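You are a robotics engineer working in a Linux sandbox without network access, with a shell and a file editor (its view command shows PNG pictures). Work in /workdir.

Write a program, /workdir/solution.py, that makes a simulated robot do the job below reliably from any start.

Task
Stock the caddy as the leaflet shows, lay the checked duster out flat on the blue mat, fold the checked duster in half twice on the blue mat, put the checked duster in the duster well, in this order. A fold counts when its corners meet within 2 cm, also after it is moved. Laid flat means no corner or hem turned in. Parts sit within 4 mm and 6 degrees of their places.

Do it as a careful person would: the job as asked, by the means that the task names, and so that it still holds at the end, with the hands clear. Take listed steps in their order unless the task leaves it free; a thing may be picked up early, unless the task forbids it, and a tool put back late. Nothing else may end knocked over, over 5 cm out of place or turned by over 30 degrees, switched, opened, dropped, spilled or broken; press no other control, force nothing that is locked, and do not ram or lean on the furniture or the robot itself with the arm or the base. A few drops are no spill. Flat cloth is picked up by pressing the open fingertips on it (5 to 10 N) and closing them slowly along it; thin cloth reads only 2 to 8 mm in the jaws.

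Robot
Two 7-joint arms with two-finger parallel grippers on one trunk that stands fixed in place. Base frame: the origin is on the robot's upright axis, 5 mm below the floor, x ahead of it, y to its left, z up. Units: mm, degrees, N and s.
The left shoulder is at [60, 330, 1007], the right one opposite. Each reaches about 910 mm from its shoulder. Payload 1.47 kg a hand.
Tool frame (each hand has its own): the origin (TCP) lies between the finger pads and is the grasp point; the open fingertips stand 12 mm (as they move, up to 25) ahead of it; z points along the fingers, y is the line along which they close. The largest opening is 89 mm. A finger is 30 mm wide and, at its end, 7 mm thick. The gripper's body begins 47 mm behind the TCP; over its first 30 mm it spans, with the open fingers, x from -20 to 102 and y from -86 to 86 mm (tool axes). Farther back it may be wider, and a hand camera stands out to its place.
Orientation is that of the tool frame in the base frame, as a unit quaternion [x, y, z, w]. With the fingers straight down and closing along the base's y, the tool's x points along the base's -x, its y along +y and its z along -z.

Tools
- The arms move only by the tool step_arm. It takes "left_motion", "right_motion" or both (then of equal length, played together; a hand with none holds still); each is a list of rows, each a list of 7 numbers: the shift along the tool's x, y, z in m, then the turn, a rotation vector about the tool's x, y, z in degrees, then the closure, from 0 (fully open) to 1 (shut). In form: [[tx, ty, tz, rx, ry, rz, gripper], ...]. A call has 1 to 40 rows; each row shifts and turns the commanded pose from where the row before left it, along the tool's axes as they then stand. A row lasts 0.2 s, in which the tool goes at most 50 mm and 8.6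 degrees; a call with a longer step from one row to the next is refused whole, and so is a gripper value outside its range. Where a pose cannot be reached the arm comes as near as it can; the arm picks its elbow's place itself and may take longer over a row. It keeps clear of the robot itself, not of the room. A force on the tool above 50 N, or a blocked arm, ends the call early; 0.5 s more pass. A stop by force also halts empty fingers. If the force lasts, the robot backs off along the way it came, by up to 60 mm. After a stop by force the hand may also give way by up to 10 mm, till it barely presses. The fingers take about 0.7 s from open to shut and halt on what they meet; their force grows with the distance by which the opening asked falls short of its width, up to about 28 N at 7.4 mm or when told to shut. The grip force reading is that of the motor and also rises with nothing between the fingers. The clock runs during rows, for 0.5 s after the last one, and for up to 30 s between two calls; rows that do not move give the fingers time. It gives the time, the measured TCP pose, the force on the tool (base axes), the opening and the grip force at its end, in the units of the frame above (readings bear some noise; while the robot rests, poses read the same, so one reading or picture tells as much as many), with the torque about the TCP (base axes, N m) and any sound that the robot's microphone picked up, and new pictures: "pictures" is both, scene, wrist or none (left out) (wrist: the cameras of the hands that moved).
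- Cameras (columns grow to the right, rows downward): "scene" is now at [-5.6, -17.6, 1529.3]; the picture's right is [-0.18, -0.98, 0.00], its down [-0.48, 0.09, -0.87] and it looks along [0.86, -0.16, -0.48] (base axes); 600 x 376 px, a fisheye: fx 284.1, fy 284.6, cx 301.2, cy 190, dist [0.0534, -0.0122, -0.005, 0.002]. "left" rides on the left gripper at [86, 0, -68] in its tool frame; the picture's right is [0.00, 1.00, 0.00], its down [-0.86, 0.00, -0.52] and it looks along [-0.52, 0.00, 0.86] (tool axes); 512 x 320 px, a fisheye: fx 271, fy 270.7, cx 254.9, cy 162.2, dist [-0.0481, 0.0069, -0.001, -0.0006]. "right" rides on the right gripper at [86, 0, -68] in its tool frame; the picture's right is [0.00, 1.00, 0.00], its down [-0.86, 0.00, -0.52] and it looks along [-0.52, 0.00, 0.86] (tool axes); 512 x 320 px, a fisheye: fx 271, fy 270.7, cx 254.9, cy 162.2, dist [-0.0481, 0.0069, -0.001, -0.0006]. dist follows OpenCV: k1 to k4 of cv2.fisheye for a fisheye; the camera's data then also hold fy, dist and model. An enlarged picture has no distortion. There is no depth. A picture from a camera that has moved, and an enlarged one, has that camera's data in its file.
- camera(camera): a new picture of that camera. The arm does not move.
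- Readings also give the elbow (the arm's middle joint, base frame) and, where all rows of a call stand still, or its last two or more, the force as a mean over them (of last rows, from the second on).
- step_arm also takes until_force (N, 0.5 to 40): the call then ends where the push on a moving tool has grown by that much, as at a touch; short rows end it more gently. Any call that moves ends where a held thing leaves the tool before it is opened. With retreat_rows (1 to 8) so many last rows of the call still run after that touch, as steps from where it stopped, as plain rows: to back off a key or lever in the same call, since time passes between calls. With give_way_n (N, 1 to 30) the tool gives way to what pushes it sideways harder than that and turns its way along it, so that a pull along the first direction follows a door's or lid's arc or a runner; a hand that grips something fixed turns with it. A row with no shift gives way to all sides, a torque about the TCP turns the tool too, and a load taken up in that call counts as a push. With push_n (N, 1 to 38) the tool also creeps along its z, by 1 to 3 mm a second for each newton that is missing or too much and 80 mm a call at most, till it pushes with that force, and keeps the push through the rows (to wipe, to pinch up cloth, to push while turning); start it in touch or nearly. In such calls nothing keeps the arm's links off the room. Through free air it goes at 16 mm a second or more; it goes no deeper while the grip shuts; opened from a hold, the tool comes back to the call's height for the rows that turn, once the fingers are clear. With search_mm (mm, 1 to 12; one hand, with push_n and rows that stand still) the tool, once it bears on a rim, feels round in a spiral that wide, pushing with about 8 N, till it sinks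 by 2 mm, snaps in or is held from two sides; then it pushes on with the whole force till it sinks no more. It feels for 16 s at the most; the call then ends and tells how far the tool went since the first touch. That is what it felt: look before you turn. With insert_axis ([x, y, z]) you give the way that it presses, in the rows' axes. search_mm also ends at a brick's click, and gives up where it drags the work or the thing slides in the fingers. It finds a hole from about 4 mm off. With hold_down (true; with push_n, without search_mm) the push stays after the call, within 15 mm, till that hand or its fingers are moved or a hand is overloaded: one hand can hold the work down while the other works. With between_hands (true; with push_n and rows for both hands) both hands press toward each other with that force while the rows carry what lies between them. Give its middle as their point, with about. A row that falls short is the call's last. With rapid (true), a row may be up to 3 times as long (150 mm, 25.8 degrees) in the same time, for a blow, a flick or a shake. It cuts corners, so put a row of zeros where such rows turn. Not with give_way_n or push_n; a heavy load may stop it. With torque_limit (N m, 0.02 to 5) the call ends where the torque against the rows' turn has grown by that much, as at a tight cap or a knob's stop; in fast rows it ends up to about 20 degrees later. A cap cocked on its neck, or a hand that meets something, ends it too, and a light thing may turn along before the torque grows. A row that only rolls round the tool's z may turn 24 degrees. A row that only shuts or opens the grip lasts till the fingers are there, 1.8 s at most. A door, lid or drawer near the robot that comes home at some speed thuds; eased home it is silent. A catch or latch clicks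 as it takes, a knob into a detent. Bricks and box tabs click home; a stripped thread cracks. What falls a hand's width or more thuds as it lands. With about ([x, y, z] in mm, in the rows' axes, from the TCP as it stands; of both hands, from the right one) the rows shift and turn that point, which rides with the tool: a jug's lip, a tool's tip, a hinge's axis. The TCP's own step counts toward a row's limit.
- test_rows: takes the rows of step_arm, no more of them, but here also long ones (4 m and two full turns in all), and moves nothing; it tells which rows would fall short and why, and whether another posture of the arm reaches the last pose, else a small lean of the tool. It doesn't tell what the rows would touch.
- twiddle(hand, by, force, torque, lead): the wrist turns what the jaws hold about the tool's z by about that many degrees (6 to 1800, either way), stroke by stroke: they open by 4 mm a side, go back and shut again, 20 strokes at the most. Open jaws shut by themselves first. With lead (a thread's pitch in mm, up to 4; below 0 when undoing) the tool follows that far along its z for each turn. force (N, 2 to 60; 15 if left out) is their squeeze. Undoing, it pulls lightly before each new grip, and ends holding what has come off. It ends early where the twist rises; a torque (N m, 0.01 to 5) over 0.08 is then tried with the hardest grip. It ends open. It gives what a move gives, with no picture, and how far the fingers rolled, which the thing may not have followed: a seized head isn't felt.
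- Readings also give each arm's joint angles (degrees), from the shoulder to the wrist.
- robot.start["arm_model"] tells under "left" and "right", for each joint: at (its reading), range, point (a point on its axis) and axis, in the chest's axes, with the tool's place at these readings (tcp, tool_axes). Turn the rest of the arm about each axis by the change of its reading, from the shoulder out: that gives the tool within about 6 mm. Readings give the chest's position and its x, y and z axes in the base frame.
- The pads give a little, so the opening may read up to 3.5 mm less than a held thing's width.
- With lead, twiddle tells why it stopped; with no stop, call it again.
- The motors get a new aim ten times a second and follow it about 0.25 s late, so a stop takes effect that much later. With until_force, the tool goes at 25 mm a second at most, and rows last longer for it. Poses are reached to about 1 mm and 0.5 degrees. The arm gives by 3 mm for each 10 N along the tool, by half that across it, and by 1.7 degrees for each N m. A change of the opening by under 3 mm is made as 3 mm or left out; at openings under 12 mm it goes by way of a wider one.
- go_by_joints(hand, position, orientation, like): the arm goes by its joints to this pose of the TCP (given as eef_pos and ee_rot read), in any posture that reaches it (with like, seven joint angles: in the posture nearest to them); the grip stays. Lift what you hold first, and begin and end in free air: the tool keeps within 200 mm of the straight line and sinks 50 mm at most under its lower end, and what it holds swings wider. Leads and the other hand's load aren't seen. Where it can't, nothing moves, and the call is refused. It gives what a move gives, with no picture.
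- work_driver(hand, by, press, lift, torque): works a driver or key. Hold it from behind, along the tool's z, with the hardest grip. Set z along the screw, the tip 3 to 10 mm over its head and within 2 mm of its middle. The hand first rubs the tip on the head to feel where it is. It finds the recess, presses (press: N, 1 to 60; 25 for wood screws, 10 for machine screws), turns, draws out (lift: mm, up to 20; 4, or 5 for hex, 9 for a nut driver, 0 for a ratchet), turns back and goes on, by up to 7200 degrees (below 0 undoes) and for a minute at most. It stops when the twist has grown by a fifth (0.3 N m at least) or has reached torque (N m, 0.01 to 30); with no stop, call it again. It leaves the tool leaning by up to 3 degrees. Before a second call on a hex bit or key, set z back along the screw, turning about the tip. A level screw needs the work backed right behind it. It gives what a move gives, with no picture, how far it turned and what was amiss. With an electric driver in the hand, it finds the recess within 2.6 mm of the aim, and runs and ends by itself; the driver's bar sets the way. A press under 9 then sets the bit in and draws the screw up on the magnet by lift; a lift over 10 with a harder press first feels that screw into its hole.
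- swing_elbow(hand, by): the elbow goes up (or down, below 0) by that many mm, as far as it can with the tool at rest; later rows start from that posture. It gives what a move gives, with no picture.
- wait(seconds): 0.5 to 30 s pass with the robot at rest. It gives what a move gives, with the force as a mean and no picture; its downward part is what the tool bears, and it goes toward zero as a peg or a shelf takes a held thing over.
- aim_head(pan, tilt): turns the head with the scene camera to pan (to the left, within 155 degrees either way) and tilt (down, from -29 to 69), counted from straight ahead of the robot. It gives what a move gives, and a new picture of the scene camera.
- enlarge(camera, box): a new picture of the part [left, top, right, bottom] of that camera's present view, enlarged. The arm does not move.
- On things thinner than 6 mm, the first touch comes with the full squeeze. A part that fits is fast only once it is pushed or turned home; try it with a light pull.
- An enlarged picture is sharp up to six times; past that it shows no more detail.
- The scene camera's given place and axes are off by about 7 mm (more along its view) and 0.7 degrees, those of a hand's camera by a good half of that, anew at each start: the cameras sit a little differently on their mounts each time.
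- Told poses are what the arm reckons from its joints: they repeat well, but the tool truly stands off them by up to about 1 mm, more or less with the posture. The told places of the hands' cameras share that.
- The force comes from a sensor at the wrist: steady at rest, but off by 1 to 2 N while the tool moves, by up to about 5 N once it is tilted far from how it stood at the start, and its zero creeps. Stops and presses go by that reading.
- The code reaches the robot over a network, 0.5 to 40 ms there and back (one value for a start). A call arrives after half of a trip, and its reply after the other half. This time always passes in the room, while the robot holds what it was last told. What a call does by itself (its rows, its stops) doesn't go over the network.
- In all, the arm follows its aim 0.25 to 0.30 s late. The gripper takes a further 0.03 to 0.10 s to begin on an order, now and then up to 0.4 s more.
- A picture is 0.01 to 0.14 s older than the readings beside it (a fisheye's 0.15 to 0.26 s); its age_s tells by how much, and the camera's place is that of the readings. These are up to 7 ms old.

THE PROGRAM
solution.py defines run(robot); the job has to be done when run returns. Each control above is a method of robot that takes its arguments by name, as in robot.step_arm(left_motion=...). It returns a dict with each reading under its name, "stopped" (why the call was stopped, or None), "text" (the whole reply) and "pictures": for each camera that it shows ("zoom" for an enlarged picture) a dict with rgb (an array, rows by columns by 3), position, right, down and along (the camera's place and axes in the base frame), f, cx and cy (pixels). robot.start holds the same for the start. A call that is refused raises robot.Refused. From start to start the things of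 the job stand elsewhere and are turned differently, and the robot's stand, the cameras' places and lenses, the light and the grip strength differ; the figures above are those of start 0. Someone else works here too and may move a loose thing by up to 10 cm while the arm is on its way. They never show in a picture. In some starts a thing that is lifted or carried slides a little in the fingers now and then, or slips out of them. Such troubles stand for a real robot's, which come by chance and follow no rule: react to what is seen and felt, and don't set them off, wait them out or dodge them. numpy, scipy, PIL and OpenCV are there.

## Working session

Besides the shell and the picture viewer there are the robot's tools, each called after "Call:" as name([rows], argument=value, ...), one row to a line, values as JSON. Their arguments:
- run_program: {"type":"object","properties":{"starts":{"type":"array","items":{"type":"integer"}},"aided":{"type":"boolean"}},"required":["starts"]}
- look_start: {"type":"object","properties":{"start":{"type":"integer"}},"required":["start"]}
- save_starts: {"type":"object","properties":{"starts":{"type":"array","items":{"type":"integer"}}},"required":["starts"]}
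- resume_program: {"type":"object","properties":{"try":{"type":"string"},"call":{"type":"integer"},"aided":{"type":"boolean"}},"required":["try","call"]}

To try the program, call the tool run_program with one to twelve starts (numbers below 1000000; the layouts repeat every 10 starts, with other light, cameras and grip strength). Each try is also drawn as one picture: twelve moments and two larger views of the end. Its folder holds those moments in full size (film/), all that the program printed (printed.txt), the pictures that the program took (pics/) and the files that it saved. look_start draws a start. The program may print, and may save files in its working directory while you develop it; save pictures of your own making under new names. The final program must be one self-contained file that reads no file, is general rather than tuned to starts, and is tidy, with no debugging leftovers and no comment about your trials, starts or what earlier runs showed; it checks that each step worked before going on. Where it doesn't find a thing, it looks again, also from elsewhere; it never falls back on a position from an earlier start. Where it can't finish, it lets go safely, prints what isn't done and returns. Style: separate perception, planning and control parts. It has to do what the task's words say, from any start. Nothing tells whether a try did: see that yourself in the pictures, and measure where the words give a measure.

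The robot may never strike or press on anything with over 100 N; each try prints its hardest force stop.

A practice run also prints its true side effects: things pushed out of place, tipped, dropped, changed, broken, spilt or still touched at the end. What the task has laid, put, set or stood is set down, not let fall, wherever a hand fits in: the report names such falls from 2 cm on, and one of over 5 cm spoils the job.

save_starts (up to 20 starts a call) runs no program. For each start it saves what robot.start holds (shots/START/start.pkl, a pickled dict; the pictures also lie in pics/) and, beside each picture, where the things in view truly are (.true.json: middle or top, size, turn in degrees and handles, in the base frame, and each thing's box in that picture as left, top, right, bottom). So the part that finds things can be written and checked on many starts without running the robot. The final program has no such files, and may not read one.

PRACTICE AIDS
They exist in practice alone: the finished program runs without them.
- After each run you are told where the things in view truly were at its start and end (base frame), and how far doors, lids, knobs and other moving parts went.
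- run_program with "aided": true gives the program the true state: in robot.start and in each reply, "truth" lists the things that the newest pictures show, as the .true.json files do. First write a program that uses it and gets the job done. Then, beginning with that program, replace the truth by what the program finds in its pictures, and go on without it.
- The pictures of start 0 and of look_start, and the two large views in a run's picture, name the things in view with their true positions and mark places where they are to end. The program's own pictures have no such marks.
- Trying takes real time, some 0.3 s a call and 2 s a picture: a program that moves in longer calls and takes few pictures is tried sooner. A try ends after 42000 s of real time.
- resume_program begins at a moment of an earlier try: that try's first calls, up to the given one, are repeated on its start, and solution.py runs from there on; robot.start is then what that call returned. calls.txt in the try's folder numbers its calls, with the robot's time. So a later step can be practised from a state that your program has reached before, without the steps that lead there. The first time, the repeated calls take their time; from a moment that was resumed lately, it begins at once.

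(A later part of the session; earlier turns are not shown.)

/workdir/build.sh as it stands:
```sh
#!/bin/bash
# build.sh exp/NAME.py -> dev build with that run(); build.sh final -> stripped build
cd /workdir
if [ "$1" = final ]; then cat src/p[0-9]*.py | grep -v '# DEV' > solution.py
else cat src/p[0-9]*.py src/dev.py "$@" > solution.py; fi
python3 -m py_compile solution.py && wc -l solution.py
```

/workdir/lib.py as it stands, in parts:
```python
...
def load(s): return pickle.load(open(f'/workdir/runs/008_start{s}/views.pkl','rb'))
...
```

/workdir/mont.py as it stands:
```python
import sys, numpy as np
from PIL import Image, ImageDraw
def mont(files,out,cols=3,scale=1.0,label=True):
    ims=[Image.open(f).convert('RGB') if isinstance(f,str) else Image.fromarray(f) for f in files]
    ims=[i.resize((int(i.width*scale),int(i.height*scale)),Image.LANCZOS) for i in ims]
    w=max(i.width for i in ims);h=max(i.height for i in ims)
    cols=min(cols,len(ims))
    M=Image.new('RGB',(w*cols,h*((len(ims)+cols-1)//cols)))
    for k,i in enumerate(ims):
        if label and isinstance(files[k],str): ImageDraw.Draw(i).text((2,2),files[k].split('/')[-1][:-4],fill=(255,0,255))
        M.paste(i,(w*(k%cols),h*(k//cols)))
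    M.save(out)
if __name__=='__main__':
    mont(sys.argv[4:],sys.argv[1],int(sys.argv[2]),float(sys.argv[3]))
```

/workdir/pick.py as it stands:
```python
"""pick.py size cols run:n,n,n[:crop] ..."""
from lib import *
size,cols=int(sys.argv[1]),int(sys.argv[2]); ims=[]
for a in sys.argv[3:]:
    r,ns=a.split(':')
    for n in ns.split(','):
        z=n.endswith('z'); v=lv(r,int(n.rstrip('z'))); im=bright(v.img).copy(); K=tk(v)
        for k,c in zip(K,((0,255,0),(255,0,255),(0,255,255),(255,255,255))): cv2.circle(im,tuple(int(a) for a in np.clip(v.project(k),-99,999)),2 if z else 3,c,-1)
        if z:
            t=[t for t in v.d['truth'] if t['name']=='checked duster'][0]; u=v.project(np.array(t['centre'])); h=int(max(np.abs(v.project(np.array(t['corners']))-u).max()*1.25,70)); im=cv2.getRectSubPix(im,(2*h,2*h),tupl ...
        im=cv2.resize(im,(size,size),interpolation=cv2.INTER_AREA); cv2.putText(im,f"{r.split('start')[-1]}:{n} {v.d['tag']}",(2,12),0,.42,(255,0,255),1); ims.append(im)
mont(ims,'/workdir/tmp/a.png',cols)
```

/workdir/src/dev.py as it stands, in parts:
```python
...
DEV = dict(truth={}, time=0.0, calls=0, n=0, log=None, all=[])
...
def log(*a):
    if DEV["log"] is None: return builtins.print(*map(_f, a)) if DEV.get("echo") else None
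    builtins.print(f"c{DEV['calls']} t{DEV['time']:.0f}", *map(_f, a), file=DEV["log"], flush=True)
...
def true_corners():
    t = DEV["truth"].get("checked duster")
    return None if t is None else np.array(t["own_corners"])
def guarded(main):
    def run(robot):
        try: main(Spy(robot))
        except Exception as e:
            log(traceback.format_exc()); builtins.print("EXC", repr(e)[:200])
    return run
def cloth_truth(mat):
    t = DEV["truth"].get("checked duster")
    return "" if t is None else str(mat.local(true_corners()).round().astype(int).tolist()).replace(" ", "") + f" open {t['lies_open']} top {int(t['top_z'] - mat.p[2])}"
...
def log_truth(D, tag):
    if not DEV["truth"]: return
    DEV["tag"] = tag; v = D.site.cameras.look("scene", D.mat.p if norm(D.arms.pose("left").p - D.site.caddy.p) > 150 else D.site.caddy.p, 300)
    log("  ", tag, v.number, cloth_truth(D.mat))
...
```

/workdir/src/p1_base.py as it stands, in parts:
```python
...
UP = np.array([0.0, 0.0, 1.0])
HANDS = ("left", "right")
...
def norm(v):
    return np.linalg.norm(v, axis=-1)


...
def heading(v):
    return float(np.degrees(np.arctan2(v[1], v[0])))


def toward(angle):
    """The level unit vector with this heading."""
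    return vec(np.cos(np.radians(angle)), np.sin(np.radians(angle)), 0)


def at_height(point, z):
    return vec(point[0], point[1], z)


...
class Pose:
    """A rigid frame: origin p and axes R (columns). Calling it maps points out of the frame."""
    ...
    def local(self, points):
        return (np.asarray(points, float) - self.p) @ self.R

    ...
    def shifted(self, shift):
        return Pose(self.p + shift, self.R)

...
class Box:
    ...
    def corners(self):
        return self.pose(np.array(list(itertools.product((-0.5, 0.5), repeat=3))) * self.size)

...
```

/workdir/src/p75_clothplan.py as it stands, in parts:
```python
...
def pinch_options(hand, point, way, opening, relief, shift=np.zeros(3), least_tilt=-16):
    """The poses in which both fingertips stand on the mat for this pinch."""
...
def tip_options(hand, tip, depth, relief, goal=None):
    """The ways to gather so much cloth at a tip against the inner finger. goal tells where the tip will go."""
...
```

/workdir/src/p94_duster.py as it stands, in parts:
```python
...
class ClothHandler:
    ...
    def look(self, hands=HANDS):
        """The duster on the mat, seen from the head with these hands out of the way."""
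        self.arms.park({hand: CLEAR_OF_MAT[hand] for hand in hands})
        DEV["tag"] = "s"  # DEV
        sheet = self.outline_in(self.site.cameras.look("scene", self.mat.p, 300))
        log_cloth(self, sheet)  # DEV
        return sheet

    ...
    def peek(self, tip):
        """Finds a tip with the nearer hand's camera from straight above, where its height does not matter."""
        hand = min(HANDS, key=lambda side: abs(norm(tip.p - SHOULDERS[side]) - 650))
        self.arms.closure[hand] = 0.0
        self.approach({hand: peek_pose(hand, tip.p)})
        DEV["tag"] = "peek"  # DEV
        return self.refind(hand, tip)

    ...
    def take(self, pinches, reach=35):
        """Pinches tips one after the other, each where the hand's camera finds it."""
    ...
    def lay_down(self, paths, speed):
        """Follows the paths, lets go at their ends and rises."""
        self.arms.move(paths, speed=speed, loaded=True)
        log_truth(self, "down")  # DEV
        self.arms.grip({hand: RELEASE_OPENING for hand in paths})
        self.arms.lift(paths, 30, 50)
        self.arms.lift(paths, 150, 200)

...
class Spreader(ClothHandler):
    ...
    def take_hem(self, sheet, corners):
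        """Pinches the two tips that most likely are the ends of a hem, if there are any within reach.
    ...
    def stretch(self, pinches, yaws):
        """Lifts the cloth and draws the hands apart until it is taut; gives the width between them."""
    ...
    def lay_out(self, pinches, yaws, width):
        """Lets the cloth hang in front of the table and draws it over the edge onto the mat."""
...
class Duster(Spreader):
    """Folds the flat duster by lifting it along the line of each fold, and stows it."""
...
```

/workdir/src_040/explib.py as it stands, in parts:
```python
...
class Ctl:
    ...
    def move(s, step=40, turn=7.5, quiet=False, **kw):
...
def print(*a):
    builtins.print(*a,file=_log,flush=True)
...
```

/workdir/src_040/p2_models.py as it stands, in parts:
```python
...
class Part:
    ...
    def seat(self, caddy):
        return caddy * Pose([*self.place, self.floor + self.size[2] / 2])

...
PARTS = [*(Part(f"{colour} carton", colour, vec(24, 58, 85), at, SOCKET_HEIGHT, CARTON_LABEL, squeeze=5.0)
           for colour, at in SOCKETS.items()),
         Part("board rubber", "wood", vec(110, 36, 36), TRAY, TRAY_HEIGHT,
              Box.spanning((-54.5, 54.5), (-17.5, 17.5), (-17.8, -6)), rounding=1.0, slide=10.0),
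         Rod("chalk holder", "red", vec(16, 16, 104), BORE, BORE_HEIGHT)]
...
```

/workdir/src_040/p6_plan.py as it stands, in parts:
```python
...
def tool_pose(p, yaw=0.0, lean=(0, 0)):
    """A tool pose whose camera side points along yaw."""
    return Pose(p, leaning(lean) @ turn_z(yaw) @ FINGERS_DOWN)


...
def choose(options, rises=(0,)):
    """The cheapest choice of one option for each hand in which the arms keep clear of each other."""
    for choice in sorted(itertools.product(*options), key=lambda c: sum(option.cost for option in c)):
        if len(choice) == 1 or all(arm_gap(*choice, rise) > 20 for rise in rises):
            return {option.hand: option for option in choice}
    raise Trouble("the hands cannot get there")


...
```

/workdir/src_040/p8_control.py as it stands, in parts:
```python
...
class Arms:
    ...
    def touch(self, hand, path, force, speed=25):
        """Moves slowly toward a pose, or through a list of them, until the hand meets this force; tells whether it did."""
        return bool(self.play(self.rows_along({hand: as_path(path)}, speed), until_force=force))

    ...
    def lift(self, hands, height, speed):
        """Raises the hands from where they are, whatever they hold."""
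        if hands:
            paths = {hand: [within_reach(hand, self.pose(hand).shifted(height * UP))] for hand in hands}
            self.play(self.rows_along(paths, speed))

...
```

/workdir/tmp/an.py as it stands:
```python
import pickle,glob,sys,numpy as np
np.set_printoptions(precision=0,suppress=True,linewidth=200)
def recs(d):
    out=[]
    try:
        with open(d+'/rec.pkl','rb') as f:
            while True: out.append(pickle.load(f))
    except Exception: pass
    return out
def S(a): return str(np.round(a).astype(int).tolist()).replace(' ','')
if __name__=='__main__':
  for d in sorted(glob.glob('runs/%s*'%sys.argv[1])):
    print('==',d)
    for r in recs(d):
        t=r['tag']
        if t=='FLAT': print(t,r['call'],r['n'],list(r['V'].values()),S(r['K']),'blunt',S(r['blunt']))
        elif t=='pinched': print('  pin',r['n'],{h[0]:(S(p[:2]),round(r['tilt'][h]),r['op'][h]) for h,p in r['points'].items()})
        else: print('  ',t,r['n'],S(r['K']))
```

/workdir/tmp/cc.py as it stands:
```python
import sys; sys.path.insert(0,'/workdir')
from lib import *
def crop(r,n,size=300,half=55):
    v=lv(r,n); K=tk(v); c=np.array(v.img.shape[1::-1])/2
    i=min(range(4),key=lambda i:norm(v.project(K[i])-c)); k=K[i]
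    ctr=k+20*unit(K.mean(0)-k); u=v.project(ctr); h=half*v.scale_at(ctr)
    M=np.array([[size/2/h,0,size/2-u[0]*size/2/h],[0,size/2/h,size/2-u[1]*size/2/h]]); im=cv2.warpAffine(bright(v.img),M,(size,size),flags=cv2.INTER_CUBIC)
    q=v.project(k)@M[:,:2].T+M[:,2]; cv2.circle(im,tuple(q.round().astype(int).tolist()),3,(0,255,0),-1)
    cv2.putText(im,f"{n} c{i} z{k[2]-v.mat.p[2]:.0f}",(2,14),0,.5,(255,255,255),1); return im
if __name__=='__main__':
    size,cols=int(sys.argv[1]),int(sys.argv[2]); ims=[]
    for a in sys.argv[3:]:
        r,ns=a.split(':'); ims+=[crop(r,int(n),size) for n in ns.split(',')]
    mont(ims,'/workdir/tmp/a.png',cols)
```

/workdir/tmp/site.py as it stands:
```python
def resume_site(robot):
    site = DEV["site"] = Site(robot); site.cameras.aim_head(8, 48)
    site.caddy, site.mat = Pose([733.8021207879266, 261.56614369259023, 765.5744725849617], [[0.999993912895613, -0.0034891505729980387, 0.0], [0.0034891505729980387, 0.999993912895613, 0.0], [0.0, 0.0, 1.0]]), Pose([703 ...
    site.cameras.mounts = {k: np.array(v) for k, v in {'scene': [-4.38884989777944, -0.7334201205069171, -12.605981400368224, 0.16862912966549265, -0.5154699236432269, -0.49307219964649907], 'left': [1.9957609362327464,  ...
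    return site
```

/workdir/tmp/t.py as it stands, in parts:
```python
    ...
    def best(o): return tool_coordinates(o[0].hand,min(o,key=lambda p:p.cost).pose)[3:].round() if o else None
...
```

View /workdir/tmp/a.png

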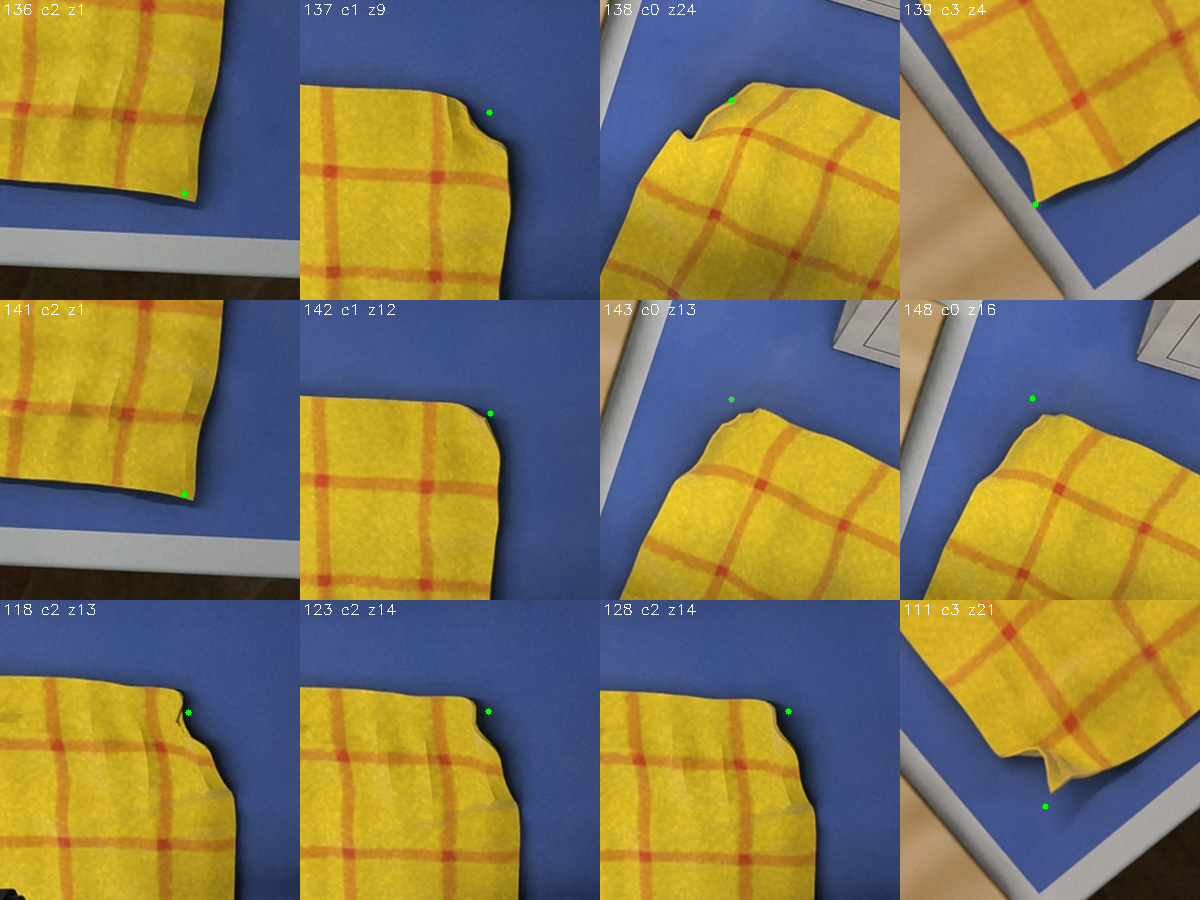

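```bash
cd /workdir && python3 - <<'E'
from lib import *
for n in list(range(111,116))+list(range(130,136))+list(range(149,156)):
    d=pickle.load(open(f'runs/054_start62/v{n:03d}.pkl','rb')); print(n,d['name'],d['tag'],end='; ')
E
python3 tmp/cc.py 300 4 054_start62:113,114,132,133,153,154 054_start61:94,95
```

```text
111 left peek; 112 left hover; 113 right hover; 114 right hover; 115 scene down; 130 left peek; 131 left hover; 132 left hover; 133 right hover; 134 scene down; 135 scene s; 149 left peek; 150 scene pinched; 151 scene down; 152 scene s; 153 right peek; 154 left peek; 155 scene pinched; 
```

View /workdir/tmp/a.png

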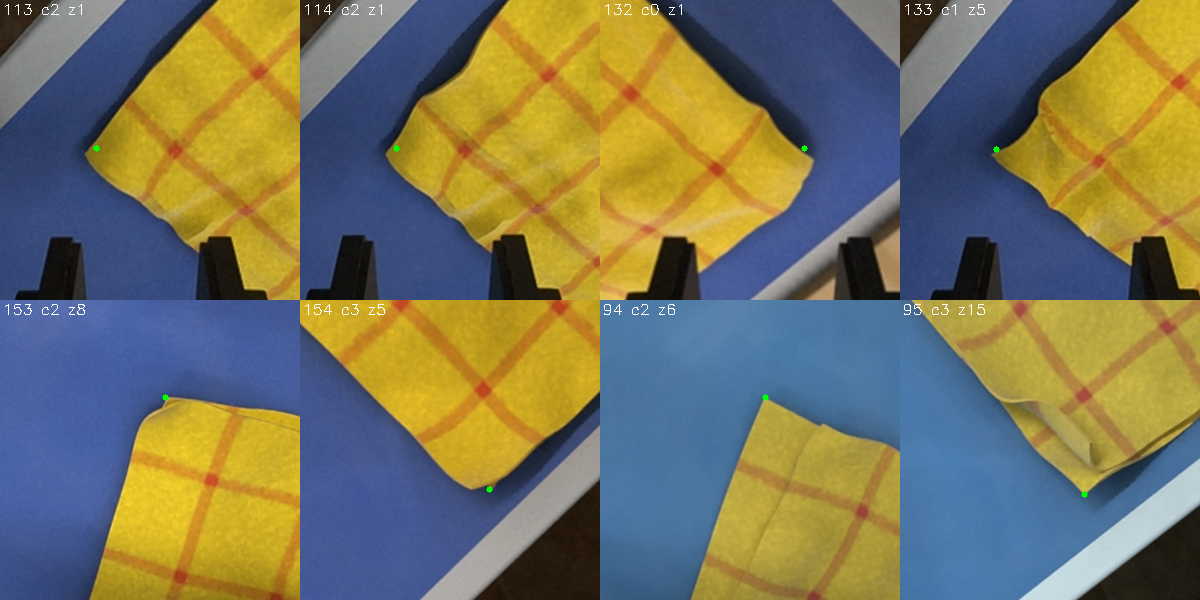

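```bash
cd /workdir && cat > tmp/an2.py <<'E'
import re,glob,numpy as np,sys,collections
R=collections.defaultdict(list); nrounds=0;nopen=0
for d in sorted(glob.glob('runs/%s*'%sys.argv[1])):
    g={};st=None;cnt=collections.Counter()
    for l in open(d+'/log.txt'):
        m=re.search(r'gather \d+ \[\[(left|right) \[[^\]]*\] \[[^\]]*\] (\d+) ([\d.]+)\]\]',l)
        if m: g[m[1]]=(int(m[2])-9,float(m[3]))
        m=re.search(r' width ([\d.]+)',l)
        if m: st=dict(g=dict(g),w=float(m[1])); nrounds+=1
        if ' LOOK ' in l and st and 'K' not in st: st['K']=np.array(eval(l.split('|')[1].split()[0]))
        if ' peek ' in l and st and 'K' in st:
            b=[int(x) for x in re.findall(r'\] (-?\d+)\]',l)]; K=st['K']; nopen+=1
            fr=K[np.argmax(K[:,0]-K[:,1])]; fl=K[np.argmax(K[:,0]+K[:,1])]
            for h,k,bb in (('right',fr,b[1]),('left',fl,b[2])): R[(h,st['g'][h][0])].append((bb,k[2],st['g'][h][1]))
            st=None
print(nrounds,nopen)
for k in sorted(R): 
    a=np.array(R[k]); print(k,len(a),'blunt %.0f±%.0f z %.0f±%.0f op %.1f'%(a[:,0].mean(),a[:,0].std(),a[:,1].mean(),a[:,1].std(),a[:,2].mean()))
E
python3 tmp/an2.py 054; python3 pick.py 300 4 054_start60:85z,87z,90z,92z,96z 054_start64:180,183z,184z 054_start63:308z,309z 054_start69:135z,136z
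```

```text
144 60
('left', 19) 14 blunt 11±8 z 9±7 op 2.0
('left', 23) 3 blunt 13±4 z 16±7 op 2.2
('left', 24) 16 blunt 15±8 z 10±7 op 2.1
('left', 28) 7 blunt 23±9 z 12±8 op 2.3
('left', 30) 19 blunt 16±7 z 10±5 op 2.0
('left', 34) 1 blunt 21±0 z 20±0 op 2.0
('right', 19) 9 blunt 10±5 z 7±4 op 2.0
('right', 23) 7 blunt 17±6 z 13±3 op 1.9
('right', 24) 15 blunt 13±7 z 7±5 op 2.0
('right', 28) 6 blunt 12±4 z 9±8 op 2.2
('right', 30) 23 blunt 17±5 z 12±6 op 2.2
```

View /workdir/tmp/a.png

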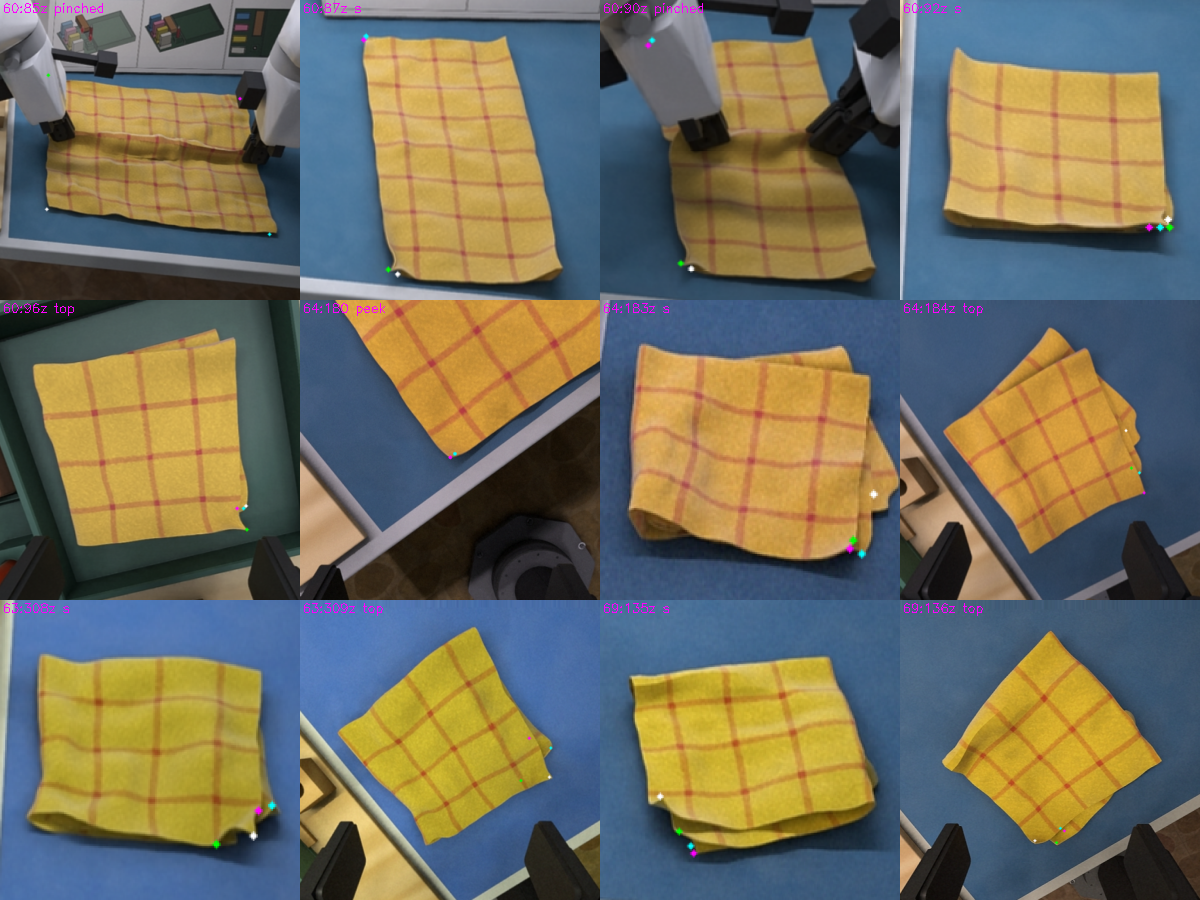

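```bash
cd /workdir
grep -E "^c(19[0-9]|20[0-2]) " runs/040_start54/log.txt | cut -c1-200; grep LOOK runs/040_start54/log.txt | cut -c1-200; cat tmp/site.py exp/r7.py; cat src/p6_plan.py; sed -n 1,195p src/p1_base.py | grep -nE "^def |^class |^[A-Z_, ]+ =|    def "
```

```text
c194 t426 LOOK 58 share 1.05 [294 293 298 289] rag 5 | [[-180,178,3],[-154,-92,3],[121,-83,6],[109,203,-1]] open 0.97 top 6
c197 t430 peek 60 [[[-163.3  -89.6] 12.89] [[-176.5  177.1] 11.82]]
c200 t433 peek 62 [[[121.2 -75.8] 9.67] [[107.8 202.6] 4.92]]
c200 t433 misfit 11.51
c200 t433 FLAT [[-180,178,3],[-154,-92,3],[121,-83,6],[109,203,-1]] open 0.97 top 6
c139 t311 LOOK 47 share 0.32 [149 177 127 237] rag 17 | [[43,23,-2],[-33,-8,13],[104,-145,-2],[95,18,3]] open 0.29 top 53
c141 t312 LOOK 48 share 0.32 [149 176 127 237] rag 17 | [[43,23,-2],[-33,-8,13],[104,-145,-2],[95,18,3]] open 0.29 top 53
c151 t335 LOOK 50 share 0.29 [211  94 134 263] rag 28 | [[-25,143,-2],[-69,-54,82],[-46,101,0],[-60,119,1]] open 0.24 top 95
c166 t367 LOOK 53 share 0.85 [210 253 306 298] rag 24 | [[104,219,-1],[81,-14,6],[-96,-92,-2],[-182,183,1]] open 0.78 top 17
c194 t426 LOOK 58 share 1.05 [294 293 298 289] rag 5 | [[-180,178,3],[-154,-92,3],[121,-83,6],[109,203,-1]] open 0.97 top 6
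c216 t469 LOOK 67 share 0.53 [135 294 158 293] rag 10 | [[-110,196,0],[-103,-77,4],[-103,-88,-2],[-104,203,-2]] open 0.49 top 8
c218 t470 LOOK 68 share 0.53 [135 294 159 293] rag 10 | [[-110,196,0],[-103,-77,4],[-103,-88,-2],[-104,203,-2]] open 0.49 top 8
c236 t505 LOOK 74 share 0.27 [159 137 153 147] rag 5 | [[-105,68,0],[-83,105,-2],[-103,88,-2],[-114,88,-2]] open 0.24 top 26
c238 t506 LOOK 75 share 0.27 [158 138 153 147] rag 5 | [[-105,68,0],[-83,105,-2],[-103,88,-2],[-114,88,-2]] open 0.24 top 26
def resume_site(robot):
    site = DEV["site"] = Site(robot); site.cameras.aim_head(8, 48)
    site.caddy, site.mat = Pose([733.8021207879266, 261.56614369259023, 765.5744725849617], [[0.999993912895613, -0.0034891505729980387, 0.0], [0.0034891505729980387, 0.999993912895613, 0.0], [0.0, 0.0, 1.0]]), Pose([703.7093237591292, -167.56064617491637, 749.556215228786], [[0.9999925306146875, -0.0038650633673251197, 0.0], [0.0038650633673251197, 0.9999925306146875, 0.0], [0.0, 0.0, 1.0]])
    site.cameras.mounts = {k: np.array(v) for k, v in {'scene': [-4.38884989777944, -0.7334201205069171, -12.605981400368224, 0.16862912966549265, -0.5154699236432269, -0.49307219964649907], 'left': [1.9957609362327464, 2.0865112307010545, -15.54760025210246, -0.2745954219843042, 0.09015046477536649, 0.08901497161725386], 'right': [1.270367429523669, 0.9712264392641161, -4.90548472755788, 0.02945061327724282, -0.023088625458178264, -0.18180152191850255]}.items()}; site.cameras.whites = {k: np.array(v) for k, v in {'scene': [0.9848604798316956, 0.9974449872970581, 1.0126073360443115], 'left': [1.0043832063674927, 1.0071450471878052, 0.9883139729499817], 'right': [0.9990615844726562, 0.9956901669502258, 1.0054457187652588]}.items()}
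    return site
def main(robot):
    site = resume_site(robot); site.parts = {p: p.seat(site.caddy) for p in PARTS}; D = Duster(site)
    DEV.update(more=1, mode="turn", op1=44, op2=36, shift1=0, shift2=2)
    D.fetch(); c = D.spread(); record(D, "FLAT", c)
    D.stow(D.fold_again(D.fold_once(c))); D.fetch(); D.look()
run = guarded(main)


# ======================================================================================
# Planning: what the arms can reach
# ======================================================================================

SHOULDERS = {"left": vec(60, 330, 1007), "right": vec(60, -330, 1007)}
FINGERS_DOWN = np.diag([1.0, -1.0, -1.0])


def leaning(lean):
    """The turn that leans downward fingers toward the level vector lean, by its length."""
    return turn([lean[1], -lean[0], 0])


def tool_pose(p, yaw=0.0, lean=(0, 0)):
    """A tool pose whose camera side points along yaw."""
    return Pose(p, leaning(lean) @ turn_z(yaw) @ FINGERS_DOWN)


def azimuth(hand, point):
    return heading(point - SHOULDERS[hand])


def tool_coordinates(hand, pose, roll=0.0):
    """Position, yaw and lean of a tool pose, with the yaw that needs the wrist's roll nearest to roll."""
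    along = pose.R[:, 2]
    lean = np.degrees(np.arccos(np.clip(-along[2], -1, 1))) * unit(along[:2])
    middle = azimuth(hand, pose.p) + roll
    return np.r_[pose.p, middle + wrap(heading(leaning(-lean) @ pose.R[:, 0]) - middle), lean]


def wrist_roll(hand, pose):
    return tool_coordinates(hand, pose)[3] - azimuth(hand, pose.p)


def wrist_place(hand, pose):
    along = pose.R[:, 2]
    flange = pose.p - 247 * along
    inward = SHOULDERS[hand] - flange
    return flange + 76 * unit(inward - (inward @ along) * along)


def spare_reach(hand, pose):
    """How much farther the arm could stretch at this tool pose; negative if it is out of reach."""
    return 640 - float(norm(wrist_place(hand, pose) - SHOULDERS[hand]))


def wrist_bend(hand, pose):
    """The angle from the tool up to the forearm; where it passes zero, the wrist flips over."""
    arm = wrist_place(hand, pose) - SHOULDERS[hand]
    span = norm(arm)
    forearm = np.arcsin(arm[2] / span) - np.arccos(min((351 ** 2 + span ** 2 - 298 ** 2) / (2 * 351 * span), 1))
    return float(np.degrees(forearm - np.arctan2(pose.R[2, 2], pose.R[:2, 2] @ unit(arm[:2])))) - 13


def reachable(hand, pose):
    return spare_reach(hand, pose) >= 0 and wrist_bend(hand, pose) >= 8 and abs(wrist_roll(hand, pose)) <= 145


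def within_reach(hand, pose):
    """The pose, leaned away from the shoulder by as little as brings it within reach."""
    for lean in range(0, 80, 2):
        leaned = Pose(pose.p, leaning(lean * toward(azimuth(hand, pose.p))) @ pose.R)
        if spare_reach(hand, leaned) >= 0:
            break
    return leaned


PARKED = {"left": tool_pose([540, 600, 1100]), "right": tool_pose([540, -590, 1100])}
PARKED_JOINTS = [-30, 15, 0, 80, 0, 85, -30]
CLEAR_OF_MAT = {"left": tool_pose([600, 400, 1080]), "right": PARKED["right"]}


class Relief:
    """The heights of the things on the table, as a map with a margin round each of them."""
    CORNER, CELL, SHAPE = vec(200, -800), 2.0, (520, 900)

    def __init__(self, mat, boxes, margin=4):
        self.mat, self.level = mat, mat.p[2]
        self.heights = np.full(self.SHAPE, self.level, np.float32)
        for corners in sorted((box.corners() for box in boxes), key=lambda c: c[:, 2].max()):
            cells = 16 * (corners[:, :2] - self.CORNER)[:, ::-1] / self.CELL
            cv2.fillConvexPoly(self.heights, cv2.convexHull(cells.astype(np.int32)), corners[:, 2].max(), shift=4)
        across = 2 * int(margin / self.CELL) + 1
        self.heights = cv2.dilate(self.heights, cv2.getStructuringElement(cv2.MORPH_ELLIPSE, (across, across)))

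    def bears(self, points):
        """Which points lie between the table's front edge, just before the mat, and the end of the arms' reach."""
        return np.abs(self.mat.local(points)[..., 0] - 35) < MAT_SIZE[0] / 2 + 75

    def clearance(self, points):
        cells = np.clip(np.rint((points[..., :2] - self.CORNER) / self.CELL), 0, np.subtract(self.SHAPE, 1)).astype(int)
        return (points[..., 2] - self.heights[cells[..., 0], cells[..., 1]]).min(-1)

    def under_hand(self, pose, opening):
        """How far the hand could sink from this pose before it touches something."""
        return self.clearance(pose(hand_points(round(opening))))


@dataclass
class Option:
    """A pose that a hand could take, and how much speaks against it."""
    hand: str
    pose: Pose
    cost: float

    def balls(self):
        """The hand and the arm as balls (x, y, z, radius)."""
        wrist, shoulder = wrist_place(self.hand, self.pose), SHOULDERS[self.hand]
        elbow = (wrist + shoulder) / 2 + UP * np.sqrt(max(325 ** 2 - norm(wrist - shoulder) ** 2 / 4, 0))
        return np.vstack([np.column_stack([self.pose(HAND_BALLS[:, :3]), HAND_BALLS[:, 3]]),
                          np.insert(np.linspace([wrist, shoulder], elbow, 6).reshape(-1, 3), 3, ARM_RADIUS, axis=1)])


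def arm_gap(a, b, rise=0):
    """The least distance between two arms, with the first raised by rise."""
    return float((norm(a.balls[:, None, :3] + rise * UP - b.balls[:, :3]) - a.balls[:, None, 3] - b.balls[:, 3]).min())


def choose(options, rises=(0,)):
    """The cheapest choice of one option for each hand in which the arms keep clear of each other."""
    for choice in sorted(itertools.product(*options), key=lambda c: sum(option.cost for option in c)):
        if len(choice) == 1 or all(arm_gap(*choice, rise) > 20 for rise in rises):
            return {option.hand: option for option in choice}
    raise Trouble("the hands cannot get there")


def moving_order(starts, paths):
    """Whether the hands best follow their paths together or one after the other, as groups of hands."""
    def room(order):
        stands, gaps = {hand: [Option(hand, starts[hand], 0)] for hand in HANDS}, []
        for group in order:
            for hand in group:
                knots = [tool_coordinates(hand, within_reach(hand, pose)) for pose in (starts[hand], *paths[hand])]
                stands[hand] = [Option(hand, tool_pose(c[:3], c[3], c[4:]), 0)
                                for a, b in zip(knots, knots[1:]) for c in np.linspace(a, b, 9)[1:]]
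            gaps += [arm_gap(*(s[min(k, len(s) - 1)] for s in stands.values())) for k in range(len(stands[group[0]]))]
            stands = {hand: s[-1:] for hand, s in stands.items()}
        return np.minimum(np.array(gaps) - 70, 0).min()

    return max([[list(paths)], *([[hand] for hand in order] for order in itertools.permutations(paths))], key=room)
20:UP = np.array([0.0, 0.0, 1.0])
21:HANDS = ("left", "right")
24:class Trouble(Exception):
28:def vec(*values):
32:def norm(v):
36:def unit(v):
41:def wrap(angle, period=360.0):
45:def heading(v):
49:def toward(angle):
54:def at_height(point, z):
58:def turn(rotvec):
62:def turn_z(angle):
66:def angle_between(a, b):
71:class Pose:
74:    def __init__(self, p=(0, 0, 0), R=None):
78:    def __call__(self, points):
81:    def __mul__(self, other):
84:    def local(self, points):
87:    def inverse(self):
90:    def shifted(self, shift):
93:    def nudged(self, change):
97:    def slid(self, change):
102:    def yaw(self):
107:class Box:
113:    def spanning(xs, ys, zs, kind=""):
117:    def placed(self, frame):
120:    def corners(self):
123:    def distance(self, points):
128:    def hit(self, origin, rays):
136:    def edge_points(self, spacing):
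148:    def face_points(self, spacing):
160:class Rim:
169:    def points(self):
183:class Model:
190:def walls(centre, inner, thickness, height, kind):
```

```bash
cd /workdir && cat > exp/g1.py <<'E'
def side_views(D, hand, c, tag):
    A = D.arms; A.closure[hand] = 0.0
    for yaw, tilt, h in ((0, 0, 30), (60, -15, 30), (-60, -15, 30)):
        R = tool_pose(c.p, yaw + 180 * 0, tilt * toward(yaw)).R
        pose = Pose(c.p + h * UP + 25 * toward(yaw), R)
        A.move({hand: pose}, settle=3, speed=150); DEV["tag"] = tag; v = D.site.cameras.look(hand, c.p + 20 * c.inward, 60); log(tag, v.number, cloth_truth(D.mat))
def main(robot):
    site = resume_site(robot); site.parts = {p: p.seat(site.caddy) for p in PARTS}; D = Duster(site); A = D.arms
    sheet = D.look(); c = D.peek(sheet.corners[0]); log("blunt", c.bluntness)
    side_views(D, "right", c, "before")
    for k in range(2):
        p = choose([tip_options("right", c, 24, D.relief)]); D.take(p); log_truth(D, "held"); log("tips", D.mat.local(A.pose("right")([0, 0, 25])))
        DEV["tag"] = "held"; site.cameras.look("right", A.pose("right")([0, 0, 25]), 50)
        D.lay_down({"right": [p["right"].pose.shifted(6 * UP)]}, 60)
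        c = D.peek(c); log("blunt", c.bluntness); side_views(D, "right", c, "after")
    K = true_corners(); k = K[norm(K - c.p).argmin()]
    for f, off in ((20, 10),):
        pose = tool_pose(at_height(k + off * c.inward, D.mat.p[2] + 25), heading(c.inward)); A.closure["right"] = 1.0
        A.move({"right": [pose.shifted(80 * UP), pose.shifted(22 * UP)]}, speed=90); A.touch("right", pose.shifted(-15 * UP), f, 12); log_truth(D, "pressed"); log("tips", D.mat.local(A.pose("right")([0, 0, 25])))
        robot.wait(seconds=5); A.lift(["right"], 60, 60); c = D.peek(c); log("blunt", c.bluntness); side_views(D, "right", c, "pressed")
run = guarded(main)
E
./build.sh tmp/site.py exp/g1.py
```

```text
2416 solution.py
```

Call:
resume_program(try="040_start54", call=200, aided=true)

```text
start 54: the program ran to its end; ended at 543 s after 72 calls; force stops 0; side effects: none; picture: runs/055_start54/film.png
truly, at the start (base frame, mm): chalk carton middle [520.0, 564.0, 801.0], turned 79.0 degrees; chalk carton middle [561.0, 451.0, 801.0], turned -90.0 degrees; chalk carton middle [553.0, 174.0, 801.0], turned 165.0 degrees; chalk carton middle [562.0, 275.0, 801.0], turned -90.0 degrees; board rubber middle [626.0, 75.0, 776.0], turned 177.0 degrees; chalk holder middle [716.0, 105.0, 810.0], turned -90.0 degrees; checked duster middle [763.0, -196.0, 764.0], its own corners [[747.0, -144.0, 748.0], [671.0, -176.0, 763.0], [808.0, -312.0, 748.0], [799.0, -149.0, 753.0]], 29% lying open; blue mat top [705.0, -169.0, 747.0], turned -90.0 degrees; duster well top [735.0, 260.0, 763.0], turned -90.0 degrees; caddy kit board middle [687.0, 331.0, 765.0], turned -90.0 degrees; blackboard caddy middle [735.0, 331.0, 776.0], turned -90.0 degrees
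truly, at the end (base frame, mm): chalk carton middle [758.0, 475.0, 806.0], turned 90.0 degrees; chalk carton middle [653.0, 475.0, 806.0], turned -90.0 degrees; chalk carton middle [810.0, 475.0, 806.0], turned -90.0 degrees; chalk carton middle [705.0, 475.0, 806.0], turned -90.0 degrees; board rubber middle [780.0, 398.0, 781.0], turned -90.0 degrees; chalk holder middle [666.0, 397.0, 817.0], turned -77.0 degrees; checked duster middle [676.0, -120.0, 749.0], its own corners [[523.0, 9.0, 754.0], [554.0, -265.0, 752.0], [825.0, -250.0, 756.0], [812.0, 35.0, 749.0]], 97% lying open; blue mat top [705.0, -169.0, 747.0], turned -90.0 degrees; duster well top [735.0, 261.0, 763.0], turned -90.0 degrees; caddy kit board middle [687.0, 331.0, 765.0], turned -90.0 degrees; blackboard caddy middle [735.0, 332.0, 776.0], turned -90.0 degrees
```

```bash
cd /workdir && cat runs/055_start54/log.txt | cut -c1-150; python3 tmp/cc.py 300 4 055_start54:3,4,5,6,11,12,13,14
```

```text
c5 t438 LOOK 1 share 1.05 [294 292 298 289] rag 5 | [[-180,178,3],[-154,-92,3],[121,-83,6],[109,203,-1]] open 0.97 top 6
c5 t438 foot 190.00 115 215.00
c7 t439 LOOK 2 share 1.05 [295 293 298 289] rag 5 | [[-180,178,3],[-154,-92,3],[121,-83,6],[109,203,-1]] open 0.97 top 6
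c9 t442 blunt 12.27
c11 t444 before 4 [[-180,178,3],[-154,-92,3],[121,-83,6],[109,203,-1]] open 0.97 top 6
c13 t447 before 5 [[-180,178,3],[-154,-92,3],[121,-83,6],[109,203,-1]] open 0.97 top 6
c15 t452 before 6 [[-180,178,3],[-154,-92,3],[121,-83,6],[109,203,-1]] open 0.97 top 6
c22 t464 gather 7 [[right [-150.2  -70.3] [-41.   0.   0.] 33 2.30]] [[-1.  -1.3  6.5]]
c23 t464    held 8 [[-180,178,3],[-141,-79,15],[121,-83,6],[109,203,-1]] open 0.96 top 18
c23 t464 tips [-150.5  -70.     8.9]
c26 t466    down 10 [[-180,178,3],[-138,-81,12],[121,-83,6],[109,203,-1]] open 0.96 top 15
c31 t472 blunt 21.34
c33 t475 after 12 [[-180,178,3],[-148,-90,6],[121,-83,6],[109,203,-1]] open 0.97 top 9
c35 t478 after 13 [[-180,178,3],[-148,-90,6],[121,-83,6],[109,203,-1]] open 0.97 top 9
c37 t483 after 14 [[-180,178,3],[-148,-90,6],[121,-83,6],[109,203,-1]] open 0.97 top 9
c44 t495 gather 15 [[right [-141.5  -67.8] [-41.   0.   0.] 33 2.30]] [[ 0.1 -1.7  6.5]]
c45 t495    held 16 [[-180,177,4],[-137,-73,16],[121,-83,6],[109,202,-1]] open 0.96 top 19
c45 t495 tips [-142.   -68.     8.3]
c48 t496    down 18 [[-180,177,4],[-135,-72,15],[121,-83,6],[109,202,-1]] open 0.95 top 17
c53 t503 blunt 28.89
c55 t506 after 20 [[-180,177,4],[-146,-88,6],[121,-83,6],[109,202,-1]] open 0.96 top 10
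c57 t509 after 21 [[-180,177,4],[-146,-88,6],[121,-83,6],[109,202,-1]] open 0.96 top 10
c59 t514 after 22 [[-180,177,4],[-146,-88,6],[121,-83,6],[109,202,-1]] open 0.96 top 10
c62 t523    pressed 23 [[-180,177,4],[-146,-94,-2],[121,-83,6],[109,202,-1]] open 0.96 top 8
c62 t523 tips [-134.8  -79.4   -0.9]
c66 t533 blunt 21.77
c68 t535 pressed 25 [[-180,177,4],[-150,-97,2],[121,-83,6],[109,202,-1]] open 0.97 top 9
c70 t538 pressed 26 [[-180,177,4],[-150,-97,2],[121,-83,6],[109,202,-1]] open 0.97 top 9
c72 t543 pressed 27 [[-180,177,4],[-150,-97,2],[121,-83,6],[109,202,-1]] open 0.97 top 9
```

View /workdir/tmp/a.png

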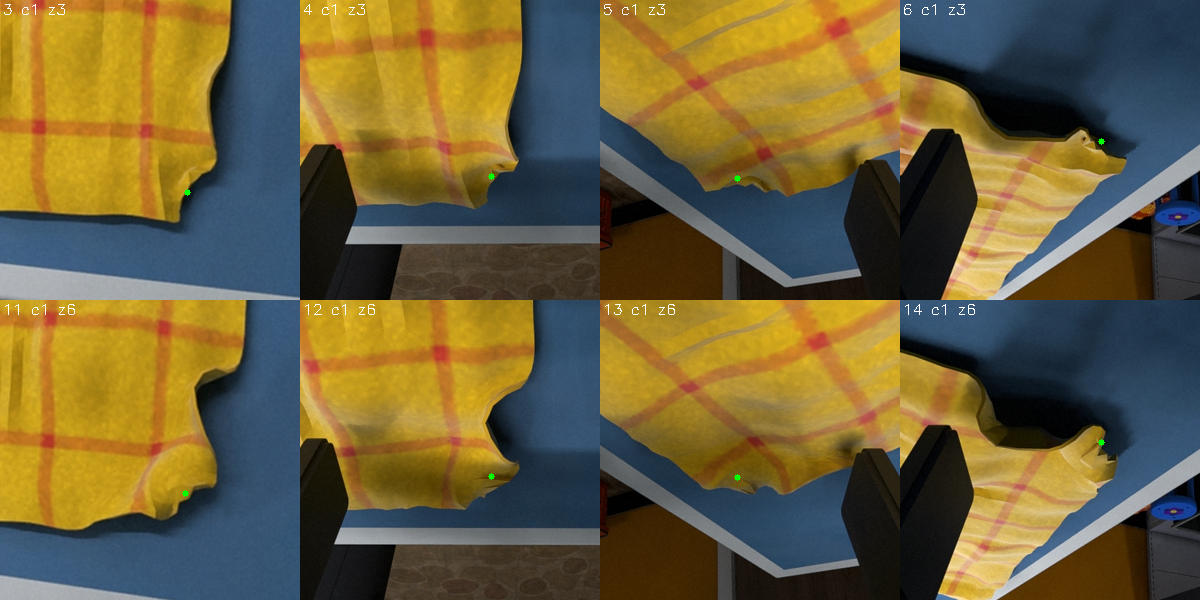

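```bash
cd /workdir && cat > exp/g2.py <<'E'
def side_views(D, hand, c, tag):
    A = D.arms; A.closure[hand] = 0.0
    for yaw, tilt, h in ((60, -15, 30), (-60, -15, 30)):
        R = tool_pose(c.p, yaw, tilt * toward(yaw)).R
        pose = Pose(c.p + h * UP + 25 * toward(yaw), R)
        A.move({hand: pose}, settle=3, speed=150); DEV["tag"] = tag; v = D.site.cameras.look(hand, c.p + 20 * c.inward, 60)
    log(tag, v.number, cloth_truth(D.mat)); A.lift([hand], 100, 200)
def main(robot):
    site = resume_site(robot); site.parts = {p: p.seat(site.caddy) for p in PARTS}; D = Duster(site); A = D.arms
    DEV["depth"] = 24
    sheet = D.look(); cs = [D.peek(c) for c in sheet.corners]
    pinches, yaws = D.take_hem(sheet, cs); log_truth(D, "held"); log("tips", [D.mat.local(A.pose(h)([0, 0, 25])) for h in HANDS])
    w = D.stretch(pinches, yaws); log_truth(D, "taut"); log("tips", [D.mat.local(A.pose(h)([0, 0, 25])) for h in HANDS])
    for h in HANDS: DEV["tag"] = "held"; site.cameras.look(h, A.pose(h)([0, 0, 35]), 50)
    D.lay_out(pinches, yaws, w); sheet = D.look()
    for hand, c in (("right", sheet.corners[1]), ("left", sheet.corners[2])):
        c = D.peek(c); log("blunt", c.bluntness); side_views(D, hand, c, "laid")
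        for f, off in ((5, 0), (25, 0), (25, 18)):
            K = true_corners(); k = K[norm(K - c.p).argmin()]
            p = choose([pinch_options(hand, at_height(k + off * c.inward, D.mat.p[2]), np.cross(UP, c.inward), 10, D.relief) + pinch_options(hand, at_height(k + off * c.inward, D.mat.p[2]), c.inward, 10, D.relief)])[hand]; pose = p.pose; A.closure[hand] = 1.0
            A.move({hand: [pose.shifted(80 * UP), pose.shifted(22 * UP)]}, speed=90); A.touch(hand, pose.shifted(-15 * UP), f, 12); log_truth(D, "pressed"); log("tips", p.tilt, D.mat.local(A.pose(hand)([0, 0, 25])))
            robot.wait(seconds=3); A.lift([hand], 60, 60); log_truth(D, "released")
        c = D.peek(c); log("blunt", c.bluntness); side_views(D, hand, c, "pressed")
run = guarded(main)
E
./build.sh tmp/site.py exp/g2.py
```

```text
2419 solution.py
```

Call:
resume_program(try="040_start54", call=200, aided=true)

```text
start 54: the program ran to its end; ended at 631 s after 112 calls; force stops 0; side effects: none; picture: runs/056_start54/film.png
truly, at the start (base frame, mm): chalk carton middle [520.0, 564.0, 801.0], turned 79.0 degrees; chalk carton middle [561.0, 451.0, 801.0], turned -90.0 degrees; chalk carton middle [553.0, 174.0, 801.0], turned 165.0 degrees; chalk carton middle [562.0, 275.0, 801.0], turned -90.0 degrees; board rubber middle [626.0, 75.0, 776.0], turned 177.0 degrees; chalk holder middle [716.0, 105.0, 810.0], turned -90.0 degrees; checked duster middle [763.0, -196.0, 764.0], its own corners [[747.0, -144.0, 748.0], [671.0, -176.0, 763.0], [808.0, -312.0, 748.0], [799.0, -149.0, 753.0]], 29% lying open; blue mat top [705.0, -169.0, 747.0], turned -90.0 degrees; duster well top [735.0, 260.0, 763.0], turned -90.0 degrees; caddy kit board middle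 [687.0, 331.0, 765.0], turned -90.0 degrees; blackboard caddy middle [735.0, 331.0, 776.0], turned -90.0 degrees
truly, at the end (base frame, mm): chalk carton middle [758.0, 475.0, 806.0], turned 90.0 degrees; chalk carton middle [653.0, 475.0, 806.0], turned -90.0 degrees; chalk carton middle [810.0, 475.0, 806.0], turned -90.0 degrees; chalk carton middle [705.0, 475.0, 806.0], turned -90.0 degrees; board rubber middle [780.0, 398.0, 781.0], turned -90.0 degrees; chalk holder middle [666.0, 397.0, 817.0], turned -77.0 degrees; checked duster middle [676.0, -85.0, 748.0], its own corners [[528.0, 45.0, 753.0], [551.0, -227.0, 753.0], [828.0, -214.0, 753.0], [811.0, 68.0, 748.0]], 97% lying open; blue mat top [705.0, -169.0, 747.0], turned -90.0 degrees; duster well top [735.0, 261.0, 763.0], turned -90.0 degrees; blackboard set leaflet middle [1027.0, -139.0, 880.0], turned -80.0 degrees; school t-shirt middle [976.0, 278.0, 783.0], its own corners (two of the hem, then the upper outer ends) [[896.0, 282.0, 749.0], [971.0, 300.0, 749.0], [993.0, 179.0, 748.0], [915.0, 350.0, 750.0]], the middle of its top edge [1068.0, 225.0, 749.0], 17% lying open; blackboard caddy middle [735.0, 332.0, 776.0], turned -90.0 degrees; caddy kit board middle [687.0, 331.0, 765.0], turned -90.0 degrees
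```

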